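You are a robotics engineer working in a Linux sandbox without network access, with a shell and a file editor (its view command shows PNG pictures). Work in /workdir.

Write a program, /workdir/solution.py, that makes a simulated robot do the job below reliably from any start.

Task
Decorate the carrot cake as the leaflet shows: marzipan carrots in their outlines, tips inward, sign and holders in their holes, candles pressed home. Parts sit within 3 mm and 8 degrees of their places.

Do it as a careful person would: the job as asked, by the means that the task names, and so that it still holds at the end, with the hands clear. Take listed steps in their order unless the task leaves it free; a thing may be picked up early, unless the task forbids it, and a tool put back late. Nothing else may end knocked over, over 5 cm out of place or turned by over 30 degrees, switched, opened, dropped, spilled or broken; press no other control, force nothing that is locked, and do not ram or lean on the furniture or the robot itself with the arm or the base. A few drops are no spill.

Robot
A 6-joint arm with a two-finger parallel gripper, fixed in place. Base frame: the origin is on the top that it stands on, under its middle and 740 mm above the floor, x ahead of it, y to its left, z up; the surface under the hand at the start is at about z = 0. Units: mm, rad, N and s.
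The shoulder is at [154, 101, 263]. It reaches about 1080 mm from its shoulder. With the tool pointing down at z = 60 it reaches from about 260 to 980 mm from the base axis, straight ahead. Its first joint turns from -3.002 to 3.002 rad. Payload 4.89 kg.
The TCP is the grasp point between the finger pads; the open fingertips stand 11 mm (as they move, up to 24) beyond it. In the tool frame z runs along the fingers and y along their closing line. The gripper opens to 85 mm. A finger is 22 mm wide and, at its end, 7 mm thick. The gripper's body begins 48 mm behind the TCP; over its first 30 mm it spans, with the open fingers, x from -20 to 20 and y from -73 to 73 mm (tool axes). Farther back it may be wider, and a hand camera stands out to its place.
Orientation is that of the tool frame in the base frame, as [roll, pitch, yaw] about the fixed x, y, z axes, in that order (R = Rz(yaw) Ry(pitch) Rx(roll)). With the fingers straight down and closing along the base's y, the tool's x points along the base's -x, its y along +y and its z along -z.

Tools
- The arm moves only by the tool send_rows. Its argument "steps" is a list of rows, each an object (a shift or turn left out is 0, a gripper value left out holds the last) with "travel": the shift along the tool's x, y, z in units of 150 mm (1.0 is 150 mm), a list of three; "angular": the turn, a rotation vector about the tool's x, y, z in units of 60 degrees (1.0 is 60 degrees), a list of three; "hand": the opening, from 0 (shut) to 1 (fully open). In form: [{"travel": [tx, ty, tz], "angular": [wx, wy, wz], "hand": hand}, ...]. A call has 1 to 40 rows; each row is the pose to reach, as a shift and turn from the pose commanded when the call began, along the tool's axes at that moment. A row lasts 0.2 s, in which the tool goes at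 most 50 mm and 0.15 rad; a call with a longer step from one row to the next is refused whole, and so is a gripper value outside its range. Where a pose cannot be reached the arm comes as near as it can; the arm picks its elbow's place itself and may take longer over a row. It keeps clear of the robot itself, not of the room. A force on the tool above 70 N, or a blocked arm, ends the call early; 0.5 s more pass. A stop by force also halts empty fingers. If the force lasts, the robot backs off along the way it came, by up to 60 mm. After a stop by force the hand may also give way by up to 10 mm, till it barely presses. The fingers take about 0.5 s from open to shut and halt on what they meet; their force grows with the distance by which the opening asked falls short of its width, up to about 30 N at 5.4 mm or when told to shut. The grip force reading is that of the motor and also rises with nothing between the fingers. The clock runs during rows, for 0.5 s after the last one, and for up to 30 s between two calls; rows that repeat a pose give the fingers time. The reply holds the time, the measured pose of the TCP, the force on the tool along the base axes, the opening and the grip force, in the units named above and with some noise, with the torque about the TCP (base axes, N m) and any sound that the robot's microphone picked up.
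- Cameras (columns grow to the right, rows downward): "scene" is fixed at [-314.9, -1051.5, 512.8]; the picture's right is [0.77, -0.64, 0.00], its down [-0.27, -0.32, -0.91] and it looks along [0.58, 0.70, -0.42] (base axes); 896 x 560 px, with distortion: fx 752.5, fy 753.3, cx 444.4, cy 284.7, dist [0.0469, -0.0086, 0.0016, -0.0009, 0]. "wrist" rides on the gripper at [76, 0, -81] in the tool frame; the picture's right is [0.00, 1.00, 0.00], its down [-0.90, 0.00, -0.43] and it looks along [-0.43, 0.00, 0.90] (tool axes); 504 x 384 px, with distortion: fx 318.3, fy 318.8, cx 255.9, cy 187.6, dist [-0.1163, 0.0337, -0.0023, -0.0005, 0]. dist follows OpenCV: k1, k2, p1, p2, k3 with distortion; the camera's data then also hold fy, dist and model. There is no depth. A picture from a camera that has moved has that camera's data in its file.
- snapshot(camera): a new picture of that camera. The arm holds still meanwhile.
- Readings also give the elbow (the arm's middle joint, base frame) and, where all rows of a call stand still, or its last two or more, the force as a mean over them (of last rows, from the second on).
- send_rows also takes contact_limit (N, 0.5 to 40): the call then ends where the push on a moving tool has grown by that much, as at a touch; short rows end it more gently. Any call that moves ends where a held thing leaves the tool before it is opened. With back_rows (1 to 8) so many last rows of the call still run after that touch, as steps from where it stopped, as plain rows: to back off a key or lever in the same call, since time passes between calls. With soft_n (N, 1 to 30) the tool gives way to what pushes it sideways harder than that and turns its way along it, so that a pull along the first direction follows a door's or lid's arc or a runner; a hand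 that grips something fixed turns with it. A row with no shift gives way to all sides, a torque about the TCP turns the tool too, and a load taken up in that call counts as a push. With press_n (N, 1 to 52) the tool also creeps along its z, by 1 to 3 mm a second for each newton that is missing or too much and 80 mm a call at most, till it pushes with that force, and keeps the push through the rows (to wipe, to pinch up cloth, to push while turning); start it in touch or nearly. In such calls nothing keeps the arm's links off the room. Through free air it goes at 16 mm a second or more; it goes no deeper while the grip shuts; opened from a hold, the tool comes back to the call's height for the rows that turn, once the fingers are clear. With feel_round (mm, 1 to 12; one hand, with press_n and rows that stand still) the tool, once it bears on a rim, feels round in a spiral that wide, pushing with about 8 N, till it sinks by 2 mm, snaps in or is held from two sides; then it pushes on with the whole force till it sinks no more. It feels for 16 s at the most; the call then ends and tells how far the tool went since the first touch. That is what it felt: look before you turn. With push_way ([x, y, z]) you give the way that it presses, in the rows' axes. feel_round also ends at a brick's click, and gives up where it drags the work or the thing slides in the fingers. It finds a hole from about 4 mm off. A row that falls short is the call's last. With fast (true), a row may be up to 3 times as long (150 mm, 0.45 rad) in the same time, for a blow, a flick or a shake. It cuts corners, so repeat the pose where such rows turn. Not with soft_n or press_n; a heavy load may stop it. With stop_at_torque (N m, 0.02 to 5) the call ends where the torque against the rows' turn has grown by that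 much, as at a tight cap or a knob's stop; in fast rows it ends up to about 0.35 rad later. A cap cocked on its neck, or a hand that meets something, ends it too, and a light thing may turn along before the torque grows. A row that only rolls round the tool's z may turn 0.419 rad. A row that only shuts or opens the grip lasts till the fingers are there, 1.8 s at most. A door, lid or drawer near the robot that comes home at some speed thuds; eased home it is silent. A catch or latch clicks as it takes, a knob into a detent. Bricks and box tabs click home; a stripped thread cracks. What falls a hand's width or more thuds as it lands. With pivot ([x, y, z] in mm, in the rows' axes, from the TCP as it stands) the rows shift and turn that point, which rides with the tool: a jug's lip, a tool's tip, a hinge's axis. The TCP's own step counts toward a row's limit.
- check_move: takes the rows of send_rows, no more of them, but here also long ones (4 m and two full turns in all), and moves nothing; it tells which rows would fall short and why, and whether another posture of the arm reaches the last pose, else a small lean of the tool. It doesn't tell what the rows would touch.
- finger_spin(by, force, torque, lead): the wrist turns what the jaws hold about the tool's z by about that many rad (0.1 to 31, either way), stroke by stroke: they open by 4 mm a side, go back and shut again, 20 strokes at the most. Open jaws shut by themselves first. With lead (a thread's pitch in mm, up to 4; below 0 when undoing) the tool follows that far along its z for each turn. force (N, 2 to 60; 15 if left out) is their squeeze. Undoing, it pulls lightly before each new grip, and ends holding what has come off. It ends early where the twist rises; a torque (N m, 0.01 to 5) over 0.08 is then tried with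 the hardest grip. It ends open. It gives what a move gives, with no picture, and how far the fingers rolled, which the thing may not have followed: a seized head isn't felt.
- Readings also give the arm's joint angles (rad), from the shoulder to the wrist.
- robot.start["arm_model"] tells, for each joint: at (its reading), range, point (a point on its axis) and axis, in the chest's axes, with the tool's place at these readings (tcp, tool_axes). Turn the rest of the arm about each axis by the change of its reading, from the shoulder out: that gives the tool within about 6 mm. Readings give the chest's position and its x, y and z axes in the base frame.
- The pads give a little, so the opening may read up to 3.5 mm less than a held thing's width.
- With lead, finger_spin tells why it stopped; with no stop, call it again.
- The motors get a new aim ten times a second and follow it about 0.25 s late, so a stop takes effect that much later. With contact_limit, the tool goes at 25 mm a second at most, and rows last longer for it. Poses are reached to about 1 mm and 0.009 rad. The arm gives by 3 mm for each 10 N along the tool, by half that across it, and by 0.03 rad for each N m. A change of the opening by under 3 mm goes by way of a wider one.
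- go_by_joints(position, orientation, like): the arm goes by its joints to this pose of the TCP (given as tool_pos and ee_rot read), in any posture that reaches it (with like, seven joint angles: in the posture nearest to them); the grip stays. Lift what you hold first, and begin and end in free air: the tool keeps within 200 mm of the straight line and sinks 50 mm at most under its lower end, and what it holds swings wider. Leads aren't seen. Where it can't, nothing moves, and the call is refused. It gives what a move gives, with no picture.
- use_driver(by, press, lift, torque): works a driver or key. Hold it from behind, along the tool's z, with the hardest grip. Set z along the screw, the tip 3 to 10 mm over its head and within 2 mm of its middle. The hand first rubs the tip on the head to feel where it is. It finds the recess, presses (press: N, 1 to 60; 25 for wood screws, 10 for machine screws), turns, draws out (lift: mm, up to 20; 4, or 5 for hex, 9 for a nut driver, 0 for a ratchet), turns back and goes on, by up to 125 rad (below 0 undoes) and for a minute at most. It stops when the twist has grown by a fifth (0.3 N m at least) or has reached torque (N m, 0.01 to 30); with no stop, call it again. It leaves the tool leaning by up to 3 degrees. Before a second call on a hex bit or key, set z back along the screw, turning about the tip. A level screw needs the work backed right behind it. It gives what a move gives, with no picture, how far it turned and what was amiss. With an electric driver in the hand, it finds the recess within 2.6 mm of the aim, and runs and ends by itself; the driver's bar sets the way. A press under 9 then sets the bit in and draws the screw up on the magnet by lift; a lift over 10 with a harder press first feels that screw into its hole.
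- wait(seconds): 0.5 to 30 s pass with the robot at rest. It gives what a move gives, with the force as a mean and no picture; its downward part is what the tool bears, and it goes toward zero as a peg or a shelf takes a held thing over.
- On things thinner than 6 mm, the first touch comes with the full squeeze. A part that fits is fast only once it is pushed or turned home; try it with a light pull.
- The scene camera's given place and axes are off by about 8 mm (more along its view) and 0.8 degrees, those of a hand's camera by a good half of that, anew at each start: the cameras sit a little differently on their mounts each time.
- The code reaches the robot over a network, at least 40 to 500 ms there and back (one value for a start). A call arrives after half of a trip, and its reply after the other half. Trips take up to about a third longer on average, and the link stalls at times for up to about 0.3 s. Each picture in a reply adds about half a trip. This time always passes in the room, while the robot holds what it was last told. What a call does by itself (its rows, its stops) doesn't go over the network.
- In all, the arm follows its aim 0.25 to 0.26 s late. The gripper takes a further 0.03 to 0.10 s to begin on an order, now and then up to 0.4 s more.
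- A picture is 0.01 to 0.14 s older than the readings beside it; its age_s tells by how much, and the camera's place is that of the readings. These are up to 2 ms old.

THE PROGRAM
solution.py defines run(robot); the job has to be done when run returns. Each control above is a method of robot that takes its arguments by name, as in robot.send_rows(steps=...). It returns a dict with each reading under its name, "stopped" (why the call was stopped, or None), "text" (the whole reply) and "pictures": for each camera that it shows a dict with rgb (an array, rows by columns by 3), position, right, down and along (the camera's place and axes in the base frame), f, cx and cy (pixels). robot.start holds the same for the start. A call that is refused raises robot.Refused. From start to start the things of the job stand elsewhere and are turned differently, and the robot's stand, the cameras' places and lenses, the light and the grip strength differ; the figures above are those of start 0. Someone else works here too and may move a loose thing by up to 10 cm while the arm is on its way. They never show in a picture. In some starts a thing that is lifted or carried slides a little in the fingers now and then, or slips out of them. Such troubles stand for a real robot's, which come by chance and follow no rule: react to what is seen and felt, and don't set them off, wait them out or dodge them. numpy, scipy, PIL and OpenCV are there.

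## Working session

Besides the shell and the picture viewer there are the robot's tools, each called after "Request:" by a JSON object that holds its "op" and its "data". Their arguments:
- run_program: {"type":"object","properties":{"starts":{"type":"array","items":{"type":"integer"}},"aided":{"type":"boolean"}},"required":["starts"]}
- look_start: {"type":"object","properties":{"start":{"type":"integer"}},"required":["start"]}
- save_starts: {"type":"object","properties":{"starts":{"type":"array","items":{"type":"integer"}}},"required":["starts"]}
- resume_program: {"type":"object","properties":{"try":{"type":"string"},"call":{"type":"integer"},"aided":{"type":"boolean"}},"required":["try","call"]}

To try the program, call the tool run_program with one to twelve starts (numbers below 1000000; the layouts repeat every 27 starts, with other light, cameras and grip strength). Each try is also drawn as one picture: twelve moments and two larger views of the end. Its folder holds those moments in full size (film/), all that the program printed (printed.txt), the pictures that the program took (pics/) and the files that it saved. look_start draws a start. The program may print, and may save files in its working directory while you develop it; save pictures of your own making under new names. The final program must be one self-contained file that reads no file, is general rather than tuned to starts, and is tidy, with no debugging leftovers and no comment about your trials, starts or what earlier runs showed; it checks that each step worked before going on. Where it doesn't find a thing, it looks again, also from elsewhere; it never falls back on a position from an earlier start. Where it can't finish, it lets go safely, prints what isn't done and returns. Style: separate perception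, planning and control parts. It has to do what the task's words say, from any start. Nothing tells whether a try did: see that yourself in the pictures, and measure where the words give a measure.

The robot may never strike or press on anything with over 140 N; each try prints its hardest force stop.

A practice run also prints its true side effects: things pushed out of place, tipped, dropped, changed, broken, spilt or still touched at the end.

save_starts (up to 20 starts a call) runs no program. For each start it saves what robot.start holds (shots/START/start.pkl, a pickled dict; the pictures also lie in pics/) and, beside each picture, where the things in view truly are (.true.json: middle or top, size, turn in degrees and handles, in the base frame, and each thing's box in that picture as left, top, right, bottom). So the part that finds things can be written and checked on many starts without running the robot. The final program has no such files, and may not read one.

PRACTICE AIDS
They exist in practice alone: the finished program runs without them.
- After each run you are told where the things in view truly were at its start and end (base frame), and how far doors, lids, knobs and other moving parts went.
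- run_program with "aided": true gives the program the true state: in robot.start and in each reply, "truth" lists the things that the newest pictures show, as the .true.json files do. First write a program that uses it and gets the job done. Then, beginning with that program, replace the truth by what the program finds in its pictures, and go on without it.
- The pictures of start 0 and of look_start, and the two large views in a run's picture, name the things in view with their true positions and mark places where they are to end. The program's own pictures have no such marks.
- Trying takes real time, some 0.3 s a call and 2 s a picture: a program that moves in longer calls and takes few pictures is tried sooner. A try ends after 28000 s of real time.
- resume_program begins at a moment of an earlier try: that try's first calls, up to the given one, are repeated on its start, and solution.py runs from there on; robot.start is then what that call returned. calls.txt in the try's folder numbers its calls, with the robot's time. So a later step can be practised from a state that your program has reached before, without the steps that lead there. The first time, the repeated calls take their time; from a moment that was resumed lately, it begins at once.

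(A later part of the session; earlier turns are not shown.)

View /workdir/pics/a.png

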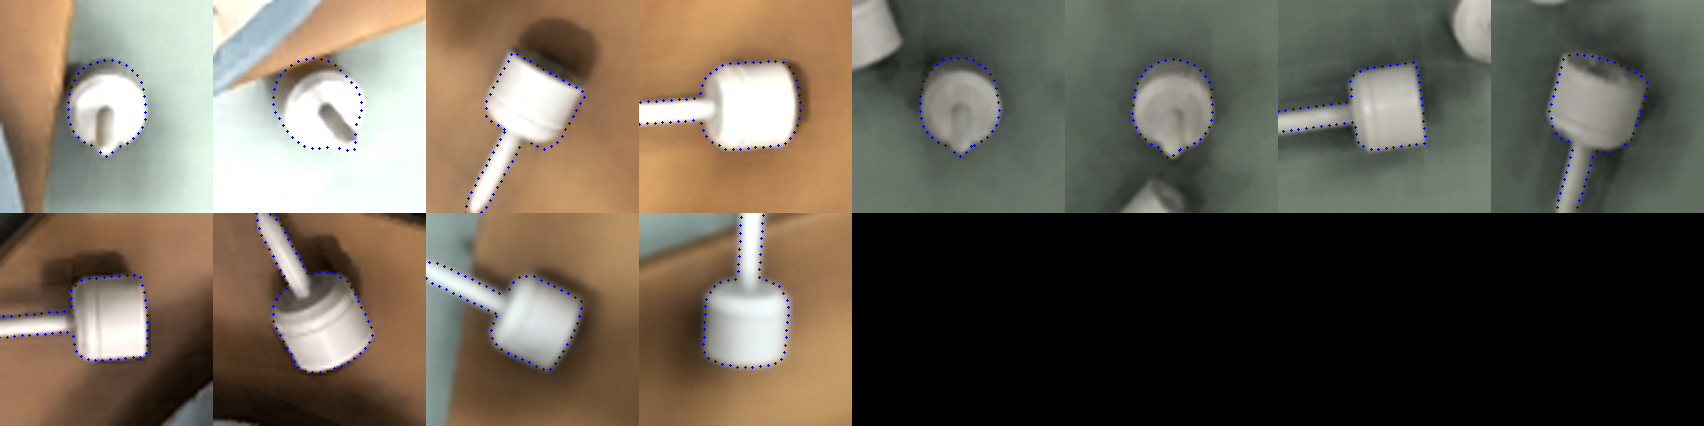

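```bash
cd /workdir && ls -la . src dev && wc -l src/* dev/*.py
```

```text
.:
total 76
drwxr-xr-x  8 agent agent  4096 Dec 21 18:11 .
drwxr-xr-x 22 root  root   4096 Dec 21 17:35 ..
drwxr-xr-x  2 agent agent  4096 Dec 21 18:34 dev
drwxr-xr-x  2 agent agent  4096 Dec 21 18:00 pics
-rwxr-xr-x  1 agent agent    66 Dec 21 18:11 py
drwxr-xr-x 26 agent agent  4096 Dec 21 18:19 runs
drwxr-xr-x 29 agent agent  4096 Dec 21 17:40 shots
-rw-r--r--  1 agent agent 34971 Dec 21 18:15 solution.py
drwxr-xr-x  2 agent agent  4096 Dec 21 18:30 src
drwxr-xr-x  3 agent agent  4096 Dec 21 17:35 start0

dev:
total 112
drwxr-xr-x 2 agent agent 4096 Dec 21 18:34 .
drwxr-xr-x 8 agent agent 4096 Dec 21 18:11 ..
-rw-r--r-- 1 agent agent 2052 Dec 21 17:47 ba0.py
-rw-r--r-- 1 agent agent 2510 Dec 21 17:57 ba1.py
-rw-r--r-- 1 agent agent 2200 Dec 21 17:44 base0.py
-rw-r--r-- 1 agent agent 2641 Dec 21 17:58 base1.py
-rw-r--r-- 1 agent agent  258 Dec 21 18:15 build.py
-rw-r--r-- 1 agent agent 5306 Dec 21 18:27 cal.pkl
-rw-r--r-- 1 agent agent  453 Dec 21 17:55 crops.py
-rw-r--r-- 1 agent agent 1518 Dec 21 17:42 ex1.py
-rw-r--r-- 1 agent agent 1260 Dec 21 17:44 ex2.py
-rw-r--r-- 1 agent agent 1927 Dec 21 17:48 ex3.py
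-rw-r--r-- 1 agent agent 1377 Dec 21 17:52 ex4.py
-rw-r--r-- 1 agent agent 1631 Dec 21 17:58 ex5.py
-rw-r--r-- 1 agent agent 4521 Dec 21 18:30 fit_shape.py
-rw-r--r-- 1 agent agent 1093 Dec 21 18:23 lib.py
-rw-r--r-- 1 agent agent  704 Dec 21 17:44 mont.py
-rw-r--r-- 1 agent agent 1333 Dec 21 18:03 probe.py
-rw-r--r-- 1 agent agent 1620 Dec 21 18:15 rec.py
-rw-r--r-- 1 agent agent 1453 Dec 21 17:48 rect0.py
-rw-r--r-- 1 agent agent 2228 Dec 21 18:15 survey.py
-rw-r--r-- 1 agent agent 1572 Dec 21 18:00 t.py
-rw-r--r-- 1 agent agent  899 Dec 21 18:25 t_cal.py
-rw-r--r-- 1 agent agent  962 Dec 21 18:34 t_det.py
-rw-r--r-- 1 agent agent 1364 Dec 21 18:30 t_shape.py
-rw-r--r-- 1 agent agent 1299 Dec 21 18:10 truth.py

src:
total 80
drwxr-xr-x 2 agent agent 4096 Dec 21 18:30 .
drwxr-xr-x 8 agent agent 4096 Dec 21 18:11 ..
-rw-r--r-- 1 agent agent 5219 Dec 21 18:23 00_head.py
-rw-r--r-- 1 agent agent 2720 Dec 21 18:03 10_hand.py
-rw-r--r-- 1 agent agent 2121 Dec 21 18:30 15_things.py
-rw-r--r-- 1 agent agent 3755 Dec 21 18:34 16_kinds.py
-rw-r--r-- 1 agent agent 1544 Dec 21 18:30 17_world.py
-rw-r--r-- 1 agent agent 9487 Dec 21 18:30 20_view.py
-rw-r--r-- 1 agent agent 7997 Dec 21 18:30 22_find.py
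-rw-r--r-- 1 agent agent 8076 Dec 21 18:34 24_parts.py
-rw-r--r-- 1 agent agent 4192 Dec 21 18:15 30_plan_arm.py
-rw-r--r-- 1 agent agent 6213 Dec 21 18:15 32_plan_path.py
-rw-r--r-- 1 agent agent 2682 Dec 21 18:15 40_arm.py
  153 src/00_head.py
   56 src/10_hand.py
   44 src/15_things.py
   83 src/16_kinds.py
   42 src/17_world.py
  204 src/20_view.py
  162 src/22_find.py
  142 src/24_parts.py
   75 src/30_plan_arm.py
  120 src/32_plan_path.py
   62 src/40_arm.py
   35 dev/ba0.py
   39 dev/ba1.py
   41 dev/base0.py
   45 dev/base1.py
    5 dev/build.py
   11 dev/crops.py
   29 dev/ex1.py
   23 dev/ex2.py
   38 dev/ex3.py
   25 dev/ex4.py
   29 dev/ex5.py
   59 dev/fit_shape.py
   24 dev/lib.py
   14 dev/mont.py
   24 dev/probe.py
   21 dev/rec.py
   23 dev/rect0.py
   37 dev/survey.py
   25 dev/t.py
   13 dev/t_cal.py
   12 dev/t_det.py
   27 dev/t_shape.py
   23 dev/truth.py
 1765 total
```

```bash
cd /workdir && cat src/00_head.py src/10_hand.py src/15_things.py src/16_kinds.py src/17_world.py
```

```text
"""Decorates the carrot cake in the leaflet's order: carrots, holders, sign, candles.

The file has five parts: geometry, the shapes of things, perception, planning and control, and ends
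with the job itself. Lengths are in mm, angles in rad, and a pose is a 4 x 4 matrix.
"""
from dataclasses import dataclass, field
from functools import cached_property, lru_cache
from itertools import product

import cv2
import numpy as np
from scipy import ndimage
from scipy.spatial import KDTree
from scipy.spatial.transform import Rotation

# ======================================================================================
# Geometry
# ======================================================================================

X, Y, Z = np.eye(3)
DEG = np.pi / 180


def unit(v):
    v = np.asarray(v, float)
    return v / np.maximum(np.linalg.norm(v, axis=-1, keepdims=True), 1e-9)


def dot(a, b):
    return np.sum(a * b, axis=-1)


def pose_of(rotation, position):
    """Pose(s) from rotation matrices and positions, which broadcast."""
    rotation, position = np.asarray(rotation, float), np.asarray(position, float)
    pose = np.zeros(np.broadcast_shapes(rotation.shape[:-2], position.shape[:-1]) + (4, 4))
    pose[..., :3, :3], pose[..., :3, 3], pose[..., 3, 3] = rotation, position, 1
    return pose


def shift(vector):
    return pose_of(np.eye(3), vector)


def turn(axis, angle=1.0):
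    """Turn(s) about an axis through the origin; without an angle, the axis is a rotation vector."""
    vector = np.asarray(angle, float)[..., None] * np.asarray(axis, float)
    matrix = Rotation.from_rotvec(vector.reshape(-1, 3)).as_matrix()
    return pose_of(matrix.reshape(vector.shape + (3,)), np.zeros(3))


def inverse(pose):
    rotation = np.swapaxes(pose[..., :3, :3], -1, -2)
    return pose_of(rotation, -(rotation @ pose[..., :3, 3:])[..., 0])


def carry(pose, points):
    """Points of a frame, given in the frame in which its pose is given."""
    points = np.asarray(points, float)
    if points.ndim == 1:
        return pose[..., :3, :3] @ points + pose[..., :3, 3]
    return points @ np.swapaxes(pose[..., :3, :3], -1, -2) + pose[..., None, :3, 3]


def nudged(pose, step):
    """The pose, shifted by step[:3] and turned by step[3:], both in its own axes."""
    return pose @ shift(step[:3]) @ turn(step[3:6])


def rotation_vector(pose):
    return Rotation.from_matrix(pose[..., :3, :3]).as_rotvec()


def angle_between(a, b):
    return np.arccos(np.clip(dot(unit(a), unit(b)), -1, 1))


def gap(a, b):
    return float(np.linalg.norm(np.asarray(a) - b))


def frame_along(z_axis, position):
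    """A pose with the given z axis and a level y axis."""
    z_axis = unit(z_axis)
    y_axis = unit(np.cross(Z, z_axis)) if abs(z_axis[2]) < 0.9999 else Y
    return pose_of(np.stack([np.cross(y_axis, z_axis), y_axis, z_axis], axis=1), position)


def grid(*axes):
    return np.array(list(product(*axes)), float)


def corners(low, high):
    return grid(*zip(low, high))


def circle(radius, height=0.0, count=24):
    angle = np.arange(count) * 2 * np.pi / count
    return np.stack([radius * np.cos(angle), radius * np.sin(angle), np.full(count, height)], axis=1)


def lathe(*stations):
    """Points on circles round z, one for each (radius, height)."""
    return np.concatenate([circle(radius, height) for radius, height in stations])


def beads(start, end, radius, count):
    """A row of spheres (x, y, z, radius)."""
    return np.c_[np.linspace(start, end, count), np.full(count, float(radius))]


@dataclass
class Solid:
    """A box (three half sizes), or a cylinder round z (two); a tube has its wall's middle at `ring`."""

    pose: np.ndarray
    half: np.ndarray
    ring: float = 0.0

    @classmethod
    def box(cls, frame, low, high):
        return cls(frame @ shift(np.add(low, high) / 2), np.subtract(high, low) / 2)

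    @classmethod
    def cylinder(cls, frame, radius, low, high, ring=0.0):
        return cls(frame @ shift([0, 0, (low + high) / 2]), np.array([radius, (high - low) / 2]), ring)

    def moved(self, frame):
        return Solid(frame @ self.pose, self.half, self.ring)

    def distance(self, points):
        """Signed distance of points from the surface."""
        local = np.abs((points - self.pose[:3, 3]) @ self.pose[:3, :3])
        x, y, z = local[..., 0], local[..., 1], local[..., 2]
        sides = (x, y, z) if len(self.half) == 3 else (np.abs(np.hypot(x, y) - self.ring), z)
        over = [side - half for side, half in zip(sides, self.half)]
        outside = np.sqrt(sum(np.maximum(o, 0) ** 2 for o in over))
        return outside + np.minimum(np.maximum.reduce(over), 0)


def distance_to(solids, points, within=np.inf):
    """Distance of points from the nearest solid; distances above `within` may be cut off there."""
    points = np.asarray(points, float)
    nearest = np.full(points.shape[:-1], float(within))
    if not nearest.size:
        return nearest
    flat = points.reshape(-1, 3)
    low, high = flat.min(axis=0), flat.max(axis=0)
    for solid in solids:
        if solid.distance((low + high) / 2) - gap(low, high) / 2 < within:
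            nearest = np.minimum(nearest, solid.distance(points))
    return nearest


# ======================================================================================
# Shapes: the robot
# ======================================================================================

FULL_OPENING = 85.0
PAD_HALF_WIDTH = 11.0
PAD_LENGTH = 37.5
CAMERA_MOUNT = shift([76.9, 0, -82.9]) @ turn(Y, -25.5 * DEG) @ turn(Z, 90 * DEG)
TOOL_DOWN = turn(Y, np.pi)
ROBOT_STAND = [Solid.box(np.eye(4), [-120, -220, 60], [160, 120, 100]),
               Solid.cylinder(np.eye(4), 125, 0, 60),
               Solid.cylinder(shift([60, 0, 0]), 76, 100, 330),
               Solid.cylinder(shift([-75, -180, 0]), 30, 100, 1200)]


def fingertip(opening):
    """How far the fingertips stand beyond the TCP."""
    return 23.9 - 57 + np.sqrt(57 ** 2 - (opening / 2 - 6.5) ** 2)


def both_fingers(points):
    return np.concatenate([points, points * np.r_[1, -1, np.ones(points.shape[1] - 2)]])


def finger_boxes(opening):
    """Pad, finger and knuckle on the tool's +y side, as (low, high) corners."""
    inner, tip = opening / 2, fingertip(opening)
    return [([-PAD_HALF_WIDTH, inner, tip - PAD_LENGTH], [PAD_HALF_WIDTH, inner + 7, tip]),
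            ([-PAD_HALF_WIDTH, inner + 7, tip - PAD_LENGTH], [PAD_HALF_WIDTH, inner + 13.5, tip - 6]),
            ([-15, inner, tip - 58], [15, inner + 31, tip - PAD_LENGTH])]


@lru_cache(maxsize=None)
def finger_points(opening):
    """Points on the surface of both fingers; the tips' eight corners come first."""
    inner, tip = opening / 2, fingertip(opening)
    across, edges = np.linspace(-PAD_HALF_WIDTH, PAD_HALF_WIDTH, 7), [-PAD_HALF_WIDTH, PAD_HALF_WIDTH]
    levels = tip - np.array([6, 11, 17, 23, 30, 37])
    rest = np.concatenate([grid(across[1:-1], [inner, inner + 7], [tip]),
                           grid(across[::2], [inner + 13.5], levels),
                           grid(edges, [inner, inner + 7], levels)])
    return np.concatenate([both_fingers(grid(edges, [inner, inner + 7], [tip])), both_fingers(rest)])


@lru_cache(maxsize=None)
def hand_spheres(opening):
    """Spheres that cover the hand behind its fingers, camera included."""
    inner, tip = opening / 2, fingertip(opening)
    knuckle, elbow = [inner + 24, tip - 48], [55 + 0.08 * opening, -67 - 0.22 * opening]
    side = [beads([x, inner + 8, tip - 45], [x, *knuckle], 9, 3) for x in (-8, 8)]
    side += [beads([x, *knuckle], [x, *elbow], 10, 5) for x in (-8, 8)]
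    side += [beads([0, 12, -66], [0, 24, -84], 23, 2), beads([0, inner + 8, tip - 58], [0, 14, -75], 17, 2),
             beads([-42, 8, -91], [-42, 8, -108], 17, 2), beads([79, 7, -98], [58, 0, -113], 20, 2)]
    return np.concatenate([both_fingers(np.concatenate(side)), beads([0, 0, -118], [0, 0, -178], 42, 3)])



# ======================================================================================
# Shapes: the board and the cake
# ======================================================================================

# The board's frame lies on the table under its middle, x toward the leaflet and y toward the paper.
BOARD_HALF = np.array([150.0, 235.0])
BOARD_TOP = 10.0
PAPER = np.array([[-131.0, 135.0], [49.0, 225.0]])
RACK_HOLES_X = (-105, -50, 5, 60)
CANDLE_RACK_Y = -210
SIGN_STAND = np.array([97.0, 180.0])
WORK_AREA = np.array([[-330.0, -420.0], [190.0, 370.0]])
CLUTTER_HEIGHT = 105.0


def furniture(board):
    """The board, its racks, the leaflet and the room behind it."""
    leaflet = board @ shift([163, 0, 0]) @ turn(Y, 27 * DEG)
    return [Solid.box(board, [*-BOARD_HALF, -20], [*BOARD_HALF, BOARD_TOP]),
            Solid.box(board, [-121, -165, 0], [76, -135, 31]),
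            Solid.box(board, [-121, -225, 0], [76, -195, 22]),
            Solid.box(board, [82, 145, 0], [112, 215, 26]),
            Solid.box(leaflet, [0, -212, 0], [30, 212, 300]),
            Solid.box(board, [355, -1500, 0], [600, 1500, 1500]),
            Solid.box(board, [135, -1500, 620], [600, 1500, 1500])]


# The cake's frame lies on its axis, level with the middle of its rings, x toward the sign's holes.
RING_LEVEL = 68.8
RING_RADIUS = 6.5
ICING_LEVEL = -2.0
OUTLINE_LEVEL = -0.3
HOLDER_HOLES = np.array([[38.18, 38.18, 0], [38.18, -38.18, 0], [-38.18, -38.18, 0], [-38.18, 38.18, 0]])
SIGN_HOLES = np.array([[64.0, 18, 0], [64.0, -18, 0]])
RINGS = np.concatenate([HOLDER_HOLES, SIGN_HOLES])
OUTLINE_HEADINGS = (90 * DEG, 180 * DEG, 270 * DEG)
OUTLINE = np.array([[18, 0], [20, 5], [52, 11.2], [70, 10.5], [70, -10.5], [52, -11.2], [20, -5]])
CAKE_SOLIDS = [Solid.cylinder(np.eye(4), 105, -RING_LEVEL, -54),
               Solid.cylinder(np.eye(4), 82, -RING_LEVEL, ICING_LEVEL),
               Solid.cylinder(np.eye(4), 4.5, ICING_LEVEL, 4.5, ring=77.5),
               *(Solid.cylinder(shift(ring), RING_RADIUS, ICING_LEVEL, 1) for ring in RINGS)]
TABLE = Solid.box(np.eye(4), [-2000, -2000, -100], [2000, 2000, 0])


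# ======================================================================================
# Shapes: the decorations, each in a frame whose z is up when it sits on the cake
# ======================================================================================


@dataclass(eq=False)
class Kind:
    """A sort of decoration."""

    name: str
    colour: str             # the colour by which it is spotted
    pieces: list            # its convex pieces, as (colour, points on the surface)
    solids: list            # what the hand keeps clear of
    rests: list             # turns in which it can lie on a level surface
    leans: list             # turns in which it may lie against something
    seats: list             # its places in the cake's frame
    middles: list           # where its origin may be, seen from the middle of its patch of colour
    round: bool = False     # whether it is alike all round its z axis

    @cached_property
    def points(self):
        return np.concatenate([points for _, points in self.pieces])

    def height(self, rotation):
        """How high its origin is above a surface on which it lies so turned."""
        return -(self.points @ rotation[..., 2, :3, None])[..., 0].min(axis=-1)


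def carrot_section(x, radius):
    """A slice of the carrot, which is flattened underneath."""
    y, z, _ = circle(radius).T
    return np.c_[np.full(len(y), x), y, np.maximum(0.93 * z + 0.8 * radius, 0) - 6.5]


def carrot_leaf(side):
    root, end = np.array([8.5, 1.2 * side, -0.3]), np.array([15.5, 4.35 * side, 0.4])
    return carry(frame_along(end - root, root), lathe((1.6, 0), (1.6, gap(root, end))))


CARROT_MIDDLE = -5.0
CARROT = Kind(
    "carrot", "orange",
    pieces=[("orange", np.concatenate([carrot_section(*station) for station in
                                       ((-26.7, 1.5), (-24.6, 2.8), (4.2, 8.15), (8.2, 5.8), (9.3, 3))])),
            *(("green", carrot_leaf(side)) for side in (-1, 0, 1))],
    solids=[Solid.box(np.eye(4), [-10, -8, -6.5], [17, 8, 6.5]), Solid.box(np.eye(4), [-27, -5, -6.5], [-10, 5, 2])],
    rests=[np.eye(4), turn(X, np.pi) @ turn(Y, 16 * DEG)],
    leans=[turn(X, angle * DEG) for angle in (-115, -60, 60, 115)],
    seats=[turn(Z, heading) @ shift([44 - CARROT_MIDDLE, 0, ICING_LEVEL + 6.5]) for heading in OUTLINE_HEADINGS],
    middles=[[0, 0, 0], [4, 0, 0]])

HOLDER_TIP = -26.0
HOLDER = Kind(
    "holder", "white",
    pieces=[("white", lathe((8, 7), (8, -3.4), (6.6, -6))), ("white", lathe((2, -6), (2, -21.4), (0.7, HOLDER_TIP)))],
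    solids=[Solid.cylinder(np.eye(4), 8, -6, 7), Solid.cylinder(np.eye(4), 2, HOLDER_TIP, -6)],
    rests=[turn(Y, 90 * DEG), turn(Y, np.pi), np.eye(4)],
    leans=[turn(Y, 65 * DEG), turn(Y, 115 * DEG)],
    seats=[shift(hole + 7.2 * Z) for hole in HOLDER_HOLES],
    middles=[[0, 0, 0]], round=True)

SIGN_FOOT = -58.0
SIGN = Kind(
    "sign", "pink",
    pieces=[("pink", corners([-2, -35, -18], [2, 35, 18]))],
    solids=[Solid.box(np.eye(4), [-2, -35, -18], [2, 35, 18]), Solid.box(np.eye(4), [-2, -20, SIGN_FOOT], [2, 20, -18])],
    rests=[turn(Y, 90 * DEG), turn(Y, -90 * DEG)],
    leans=[],
    seats=[shift(SIGN_HOLES.mean(axis=0) + 33.2 * Z)],
    middles=grid([0], [-26, -13, 0, 13, 26], [-10, 0, 10]))

CANDLE_FOOT = -31.0
CANDLE_IN_HOLDER = shift([0, 0, -2 - CANDLE_FOOT])
CANDLE = Kind(
    "candle", "blue",
    pieces=[("stripes", lathe((4, CANDLE_FOOT), (4, 27), (1.8, 31)))],
    solids=[Solid.cylinder(np.eye(4), 4, CANDLE_FOOT, 31), Solid.cylinder(np.eye(4), 0.6, 31, 37)],
    rests=[turn(Y, 90 * DEG), np.eye(4)],
    leans=[turn(Y, 75 * DEG), turn(Y, 105 * DEG)],
    seats=[seat @ CANDLE_IN_HOLDER for seat in HOLDER.seats],
    middles=grid([0], [0], np.arange(-28, 29, 7)), round=True)


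@dataclass(eq=False)
class Part:
    """A thing to put on the cake. Its seat is the place on the cake in which it was seen to sit."""

    kind: object
    pose: np.ndarray
    seat: int = None

    @property
    def position(self):
        return self.pose[:3, 3]


@dataclass
class World:
    """What is known of the things on the table."""

    board: np.ndarray
    cake: np.ndarray = None
    parts: list = field(default_factory=list)

    def fixtures(self):
        cake = [] if self.cake is None else [solid.moved(self.cake) for solid in CAKE_SOLIDS]
        return [TABLE, *furniture(self.board), *cake]

    def solids(self, without=None):
        parts = [part for part in self.parts if part is not without]
        return self.fixtures() + [solid.moved(part.pose) for part in parts for solid in part.kind.solids]

    def in_sight(self, eyes, points, skip=2.0, margin=-0.3):
        """Whether the lines from points toward eyes are free, but for their first `skip` mm."""
        steps = skip + np.linspace(0, 11.5, 14)[:, None] ** 2
        lines = points[..., None, :] + unit(eyes - points)[..., None, :] * steps
        return distance_to(self.fixtures()[1:] + ROBOT_STAND, lines, margin + 1).min(axis=-1) > margin

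    def ground(self, points):
        """The height of the table, board, racks or cake under or over points."""
        levels = np.arange(0, 90.0)
        columns = points[..., None, :] * [1, 1, 0] + levels[:, None] * Z
        return np.max(levels * (distance_to(self.fixtures(), columns, 1) < 0.5), axis=-1)
```

```bash
cd /workdir && cat src/20_view.py src/22_find.py
```

```text
# ======================================================================================
# Perception
# ======================================================================================


def ramp(values, low, high):
    """0 at `low`, 1 at `high`, and level beyond them."""
    return np.clip((values - low) / (high - low), 0, 1)


def band(values, middle, width):
    """1 within `width` of the middle, and 0 beyond twice that."""
    return ramp(np.abs(values - middle), 2 * width, width)


# Colours go by brightness and by tones: the logarithms of red and of blue over green, 0 for white.
TABLE_TONES = np.array([-0.10, -0.025])
COLOURS = {
    "wood": lambda light, red, blue: band(red, 0.29, 0.11) * band(blue, -0.38, 0.14),
    "table": lambda light, red, blue: ramp(red, -0.02, -0.06) * band(blue, -0.03, 0.08) * ramp(light, 40, 70),
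    "cream": lambda light, red, blue: band(red, 0.03, 0.06) * band(blue, -0.06, 0.08) * ramp(light, 90, 130),
    "ring": lambda light, red, blue: ramp(red - blue, 0.33, 0.83) * ramp(red, 0.06, 0.18),
    "outline": lambda light, red, blue: ramp(-red - blue, 0.12, 0.85) * ramp(red, 0.04, -0.02),
    "orange": lambda light, red, blue: ramp(red, 0.38, 0.58) * ramp(blue, -0.3, -0.55),
    "green": lambda light, red, blue: ramp(red, -0.05, -0.3) * ramp(blue, -0.15, -0.35),
    "pink": lambda light, red, blue: ramp(red, 0.15, 0.45) * ramp(blue, 0.0, 0.2),
    "blue": lambda light, red, blue: ramp(blue - red, 0.3, 0.55),
    "stripes": lambda light, red, blue: np.maximum(ramp(blue - red, 0.15, 0.3), COLOURS["white"](light, red, blue)),
    "white": lambda light, red, blue: (ramp(red, -0.075, -0.03) * ramp(red, 0.16, 0.07) * ramp(light, 25, 50)
                                       * ramp(blue + 0.8 * np.maximum(red - 0.02, 0), -0.055, -0.02)
                                       * ramp(blue, 0.1, 0.05)),
}


class View:
    """A picture with its camera's lens and pose."""

    def __init__(self, picture, tool=None, opening=None, mount=None):
        self.rgb = picture["rgb"].astype(np.float32)
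        self.focal = np.array([picture["f"], picture.get("fy", picture["f"])])
        self.centre = np.array([picture["cx"], picture["cy"]])
        self.lens = np.array(picture.get("dist", np.zeros(5)), float)
        self.size = np.array(self.rgb.shape[1::-1])
        self.tool, self.opening = tool, opening
        self.cast, self.colours = np.array([0.02, -0.05]), {}
        if tool is None:
            axes = np.stack([picture[name] for name in ("right", "down", "along")], axis=1)
            self.camera = pose_of(Rotation.from_matrix(axes).as_matrix(), picture["position"])
        else:
            self.camera = tool @ mount

    @property
    def eye(self):
        return self.camera[:3, 3]

    def project(self, points, camera=None):
        """Pixels of points; those far outside the field of view land far outside the picture."""
        camera = self.camera if camera is None else camera
        local = (points - camera[:3, 3]) @ camera[:3, :3]
        x, y = np.moveaxis(local[..., :2] / np.maximum(local[..., 2:], 1e-3), -1, 0)
        k1, k2, p1, p2, k3 = self.lens
        square = np.minimum(x * x + y * y, 1.6)
        gain = 1 + square * (k1 + square * (k2 + square * k3)) + 2 * np.clip(p1 * y + p2 * x, -0.1, 0.1)
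        return self.centre + self.focal * np.stack([x * gain + p2 * square, y * gain + p1 * square], axis=-1)

    def rays(self, pixels):
        (fx, fy), (cx, cy) = self.focal, self.centre
        matrix = np.array([[fx, 0, cx], [0, fy, cy], [0, 0, 1]])
        flat = cv2.undistortPoints(np.array(pixels, float).reshape(-1, 1, 2), matrix, self.lens)[:, 0]
        return unit(np.c_[flat, np.ones(len(flat))] @ self.camera[:3, :3].T)

    def on_level(self, pixels, height):
        rays = self.rays(pixels)
        return self.eye + rays * (height - self.eye[2]) / np.minimum(rays[:, 2:], -1e-3)

    def scale(self, point):
        """Pixels for each mm at a point."""
        return self.focal[0] / max((point - self.eye) @ self.camera[:3, 2], 1.0)

    @staticmethod
    def read(image, pixels):
        """Values between the pixels of an image, 0 outside it."""
        where = np.clip(pixels, -9, 9999).astype(np.float32).reshape(-1, pixels.shape[-2], 2)
        values = cv2.remap(image, where, None, cv2.INTER_LINEAR)
        return values.reshape(pixels.shape[:-1] + image.shape[2:])

    @cached_property
    def tones(self):
        """Brightness, and the logarithms of red and of blue over green."""
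        red, green, blue = np.moveaxis(cv2.GaussianBlur(self.rgb, (0, 0), 0.6) + 4, -1, 0)
        return green, np.log(red / green), np.log(blue / green)

    def colour(self, name):
        """How well each pixel fits a colour, from 0 to 1."""
        key = (name, *self.cast)
        if key not in self.colours:
            light, red, blue = self.tones
            fit = COLOURS[name](light, red - self.cast[0], blue - self.cast[1])
            if name == "white":
                fit = np.where(self.rgb.max(axis=-1) > 251, self._highlights(), fit)
            self.colours[key] = fit.astype(np.float32)
        return self.colours[key]

    def _highlights(self):
        """Overexposed patches that are too small to be the paper or the icing."""
        glaring = (self.rgb.max(axis=-1) > 251).astype(np.uint8)
        size = int(22 * self.focal[0] / max(self.eye[2] - 20, 100))
        wide = cv2.morphologyEx(glaring, cv2.MORPH_OPEN, cv2.getStructuringElement(cv2.MORPH_ELLIPSE, (size, size)))
        _, patches = cv2.connectedComponents(glaring)
        return ~np.isin(patches, patches[wide > 0]) & (self.rgb.min(axis=-1) > 225)

    def uncovered(self, shapes, margin):
        """1 where none of some convex shapes, each given by points, comes within `margin` pixels."""
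        mask = np.ones(self.rgb.shape[:2], np.uint8)
        for points in shapes:
            if np.all((points - self.eye) @ self.camera[:3, 2] > 5):
                cv2.fillConvexPoly(mask, cv2.convexHull(np.round(self.project(points)).astype(np.int32)), 0)
        return cv2.erode(mask, np.ones((2 * margin + 1,) * 2, np.uint8)).astype(np.float32)

    @cached_property
    def clear(self):
        """1 where the hand does not hide the view, else 0."""
        if self.tool is None:
            return self.uncovered([], 0)
        boxes = [corners(low, high) for low, high in finger_boxes(self.opening)]
        boxes += [box * [1, -1, 1] for box in boxes] + [corners([-20, -66, -70], [20, 66, -46])]
        return self.uncovered([carry(self.tool, box) for box in boxes], 4)


@dataclass
class Marks:
    """Points of a thing that a view shows at some pixels, as measured along some directions."""

    view: View
    points: np.ndarray
    pixels: np.ndarray
    directions: np.ndarray
    weight: float = 1.0

    def misfit(self, pose):
        return dot(self.view.project(carry(pose, self.points)) - self.pixels, self.directions)

    def slopes(self, pose, frame):
        """How the misfit grows as the thing shifts and turns along a frame's axes."""
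        points = carry(pose, self.points)
        moved = self.view.project(points + 0.01 * frame[:3, :3].T[:, None]) - self.view.project(points)
        along = dot(moved, self.directions).T / 0.01
        return np.c_[along, np.cross(carry(inverse(frame), points), along)]


@dataclass
class Belief:
    """A pose that a thing is thought to have, with spreads of shift and turn along a frame's axes."""

    pose: np.ndarray
    spread: np.ndarray
    axes: np.ndarray = field(default_factory=lambda: np.eye(4))

    def rows(self, pose):
        """Slopes and misfits, for nudges of the pose."""
        to_axes = self.axes[:3, :3].T
        off = np.r_[to_axes @ (pose - self.pose)[:3, 3], to_axes @ rotation_vector(pose @ inverse(self.pose))]
        spread = np.asarray(self.spread, float)
        return np.kron(np.eye(2), to_axes @ pose[:3, :3]) / spread[:, None], off / spread


def robust_weights(marks, misfit, tolerance):
    return marks.weight / np.sqrt(1 + (misfit / tolerance) ** 2)


def solve(rows):
    """The step that removes most of the misfit, for pairs of slopes and misfits."""
    slopes, misfits = map(np.concatenate, zip(*rows))
    return -np.linalg.lstsq(slopes, misfits, rcond=None)[0]


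def adjust(pose, all_marks, belief, tolerance):
    """The pose that best agrees with marks and belief; misfits beyond `tolerance` px count for less."""
    for _ in range(2):
        rows = [belief.rows(pose)]
        for marks in all_marks:
            misfit = marks.misfit(pose)
            weights = robust_weights(marks, misfit, tolerance)
            rows.append((marks.slopes(pose, pose) * weights[:, None], misfit * weights))
        pose = nudged(pose, solve(rows))
    return pose


def along_polygon(vertices, spacing):
    """Evenly spaced points on a closed polygon, and its direction at each."""
    points, directions = [], []
    for a, b in zip(vertices, np.roll(vertices, -1, axis=0)):
        count = max(round(gap(a, b) / spacing), 1)
        points.append(a + (b - a) * ((np.arange(count) + 0.5) / count)[:, None])
        directions.append(np.tile(unit(b - a), (count, 1)))
    return np.concatenate(points), np.concatenate(directions)


def normals_in(view, points, directions):
    """Unit vectors in the picture at right angles to lines through points."""
    along = unit(view.project(points + 0.1 * directions) - view.project(points))
    return along[:, ::-1] * [1, -1]


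class Plan:
    """Colour evidence from some views, laid out on a level plane."""

    def __init__(self, views, colours, middle, reach, cell):
        self.cell, steps = cell, np.arange(-reach, reach + cell / 2, cell)
        self.points = middle + np.stack(np.broadcast_arrays(steps[None], steps[:, None], 0), axis=-1)
        total, count = 0, 0
        for view in views:
            pixels = view.project(self.points)
            layers = np.stack([view.clear * view.colour(name) for name in colours] + [view.clear], axis=-1)
            values = view.read(layers, pixels)
            total, count = total + values[..., :-1], count + values[..., -1:]
        self.evidence = (total / np.maximum(count, 1)).astype(np.float32)

    def match(self, pattern, radius, turns):
        """The pose at which a pattern (points -> weights of the colours) fits best, and its score."""
        half = int(radius / self.cell)
        steps = np.arange(-half, half + 1) * self.cell
        flat = np.stack(np.meshgrid(steps, steps), axis=-1)
        best = (-np.inf, None)
        for angle in np.arange(turns) * 2 * np.pi / turns:
            weights = pattern(flat @ turn(Z, angle)[:2, :2]).astype(np.float32)
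            scores = cv2.matchTemplate(self.evidence, weights, cv2.TM_CCORR) / np.maximum(weights, 0).sum()
            _, score, _, (column, row) = cv2.minMaxLoc(scores)
            if score > best[0]:
                best = (score, shift(self.points[row + half, column + half]) @ turn(Z, angle))
        return best[1], best[0]


def within(points, low, high):
    return np.all((points > low) & (points < high), axis=-1)


def board_pattern(points):
    """Weights of wood, table and cream round the board's middle."""
    board, paper = within(points, -BOARD_HALF, BOARD_HALF), within(points, *PAPER)
    border = within(points, -BOARD_HALF - 50, BOARD_HALF + 50) & ~board
    leaflet = border & within(points, [BOARD_HALF[0], -200], [np.inf, 200])
    areas = np.stack([board & ~paper, paper, border & ~leaflet, leaflet], axis=-1)
    return areas @ np.array([[1, -1, 0], [-1, -1, 1], [-1, 0.3, 0], [-0.5, -0.5, 0.5]])


def find_board(views):
    """The board's rough pose, or None."""
    plan = Plan(views, ("wood", "table", "cream"), np.array([300, 0, BOARD_TOP]), 1050, 5.0)
    pose, score = plan.match(board_pattern, 350, 120)
    return shift([0, 0, -BOARD_TOP]) @ pose if score > 0.25 else None


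def colour_cast(views, board):
    """The tones that white has in these views, as told by the table round the board."""
    points = grid(np.arange(-280, 140, 8), np.arange(-330, 300, 8), [0])
    points = carry(board, points[~within(points[:, :2], -BOARD_HALF - 40, BOARD_HALF + 40)])
    samples = []
    for view in views:
        pixels = view.project(points)
        light, red, blue = (view.read(tone, pixels) for tone in view.tones)
        plain = (view.read(view.clear, pixels) > 0.9) & (light > 70) & (light < 245) & (red < 0.02)
        samples.append(np.c_[red, blue][plain])
    samples = np.concatenate(samples)
    return np.median(samples, axis=0) - TABLE_TONES if len(samples) > 50 else views[0].cast


def outline_points(spacing):
    """Points on the three outlines in the cake's frame, and the lines' directions there."""
    points, directions = along_polygon(np.c_[OUTLINE, np.full(len(OUTLINE), OUTLINE_LEVEL)], spacing)
    turns = turn(Z, np.array(OUTLINE_HEADINGS))
    return carry(turns, points).reshape(-1, 3), carry(turns, directions).reshape(-1, 3)


def cake_pattern(points):
    """Weights of ring, outline and cream on the cake's top."""
    ring = KDTree(RINGS[:, :2]).query(points)[0] < RING_RADIUS + 1
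    line = KDTree(outline_points(1.0)[0][:, :2]).query(points)[0] < 3
    icing = (np.linalg.norm(points, axis=-1) < 72) & ~ring & ~line
    return np.stack([ring, line, icing], axis=-1) @ np.array([[4, 0, 0], [-0.5, 6, 0], [-0.6, -0.6, 0.15]])


def spot_cake(view, near, reach):
    """The rough pose of what looks most like the cake within `reach` of a point, and its score."""
    middle = np.array([*near[:2], BOARD_TOP + RING_LEVEL])
    return Plan([view], ("ring", "outline", "cream"), middle, reach + 80, 2.5).match(cake_pattern, 75, 90)


def ring_marks(view, cake, free):
    """The middles of those rings that a view shows whole."""
    patch = grid(*[np.arange(-9, 9.1, 0.75)] * 2, [0])
    patch = patch[np.linalg.norm(patch, axis=1) < 9]
    middles = RINGS.copy()
    for _ in range(5):
        pixels = view.project(carry(cake, middles[:, None] + patch))
        weights = view.read(view.colour("ring"), pixels)
        middles += weights @ patch / np.maximum(weights.sum(axis=1, keepdims=True), 1)
    share = weights.mean(axis=1) / (RING_RADIUS / 9) ** 2
    whole = (view.read(free, pixels).min(axis=1) > 0.5) & (share > 0.65) & (share < 1.5)
    return Marks(view, np.repeat(RINGS[whole], 2, axis=0),
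                 np.repeat(view.project(carry(cake, middles[whole])), 2, axis=0),
                 np.tile(np.eye(2), (whole.sum(), 1)), weight=3.0)


def outline_marks(view, cake, free, reach):
    """The middle of the outlines' piping, sought up to `reach` mm to either side."""
    points, directions = outline_points(6.0)
    across, steps = np.cross(directions, Z), np.linspace(-reach, reach, 21)
    pixels = view.project(carry(cake, points[:, None] + across[:, None] * steps[:, None]))
    profile = view.read(view.colour("outline"), pixels)
    weights = np.maximum(profile - 0.5 * profile.max(axis=1, keepdims=True), 0)
    seen = (profile.max(axis=1) > 0.12) & (view.read(free, pixels).min(axis=1) > 0.5)
    seen &= weights[:, [0, -1]].max(axis=1) == 0
    found = points + across * (weights @ steps / np.maximum(weights.sum(axis=1), 1e-6))[:, None]
    normals = normals_in(view, carry(cake, points), directions @ cake[:3, :3].T)
    return Marks(view, points[seen], view.project(carry(cake, found))[seen], normals[seen])


def cake_marks(views, cake, covers, reach):
    """Marks on the cake's top wherever none of the convex shapes in `covers` hides it."""
    marks = []
    for view in views:
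        free = view.clear * view.uncovered(covers, 1)
        marks += [ring_marks(view, cake, free), outline_marks(view, cake, free, reach)]
    return [some for some in marks if len(some.points)]


def fit_cake(views, belief, covers=()):
    """The cake's pose near a believed one, and the marks that bear it out."""
    cake = belief.pose
    for reach, tolerance in ((7, 3), (6, 2), (5, 1), (3.5, 0.7), (3, 0.5)):
        marks = cake_marks(views, cake, covers, reach)
        cake = adjust(cake, marks, belief, tolerance)
    return cake, marks


def support(all_marks, pose):
    """The weighted count of marks that agree with a pose."""
    return sum(marks.weight * np.sum(np.abs(marks.misfit(pose)) < 1) for marks in all_marks)


def cake_alone(view, near):
    """The cake's pose by one close view of its bare top, and the marks; None if it is not there."""
    cake, marks = fit_cake([view], Belief(spot_cake(view, near, 130)[0], [10, 10, 6, 0.1, 0.1, 0.1]))
    return (cake, marks) if support(marks, cake) > 45 else None


def calibrate(views, all_marks, cake):
    """The camera's mount and the cake's pose that bring marks from several views into line."""
    mount = CAMERA_MOUNT
    nominal = Belief(CAMERA_MOUNT, [8, 8, 8, 0.015, 0.015, 0.015])
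    for tolerance in (10, 10, 3, 1, 0.5, 0.5, 0.5):
        slopes, misfits = nominal.rows(mount)
        rows = [(np.c_[np.zeros((6, 6)), slopes], misfits)]
        for marks in all_marks:
            misfit = marks.misfit(cake)
            weights = robust_weights(marks, misfit, tolerance)
            slopes = np.c_[marks.slopes(cake, cake), -marks.slopes(cake, marks.view.camera)]
            rows.append((slopes * weights[:, None], misfit * weights))
        step = solve(rows)
        cake, mount = nudged(cake, step[:6]), nudged(mount, step[6:])
        for view in views:
            view.camera = view.tool @ mount
    return mount, cake
```

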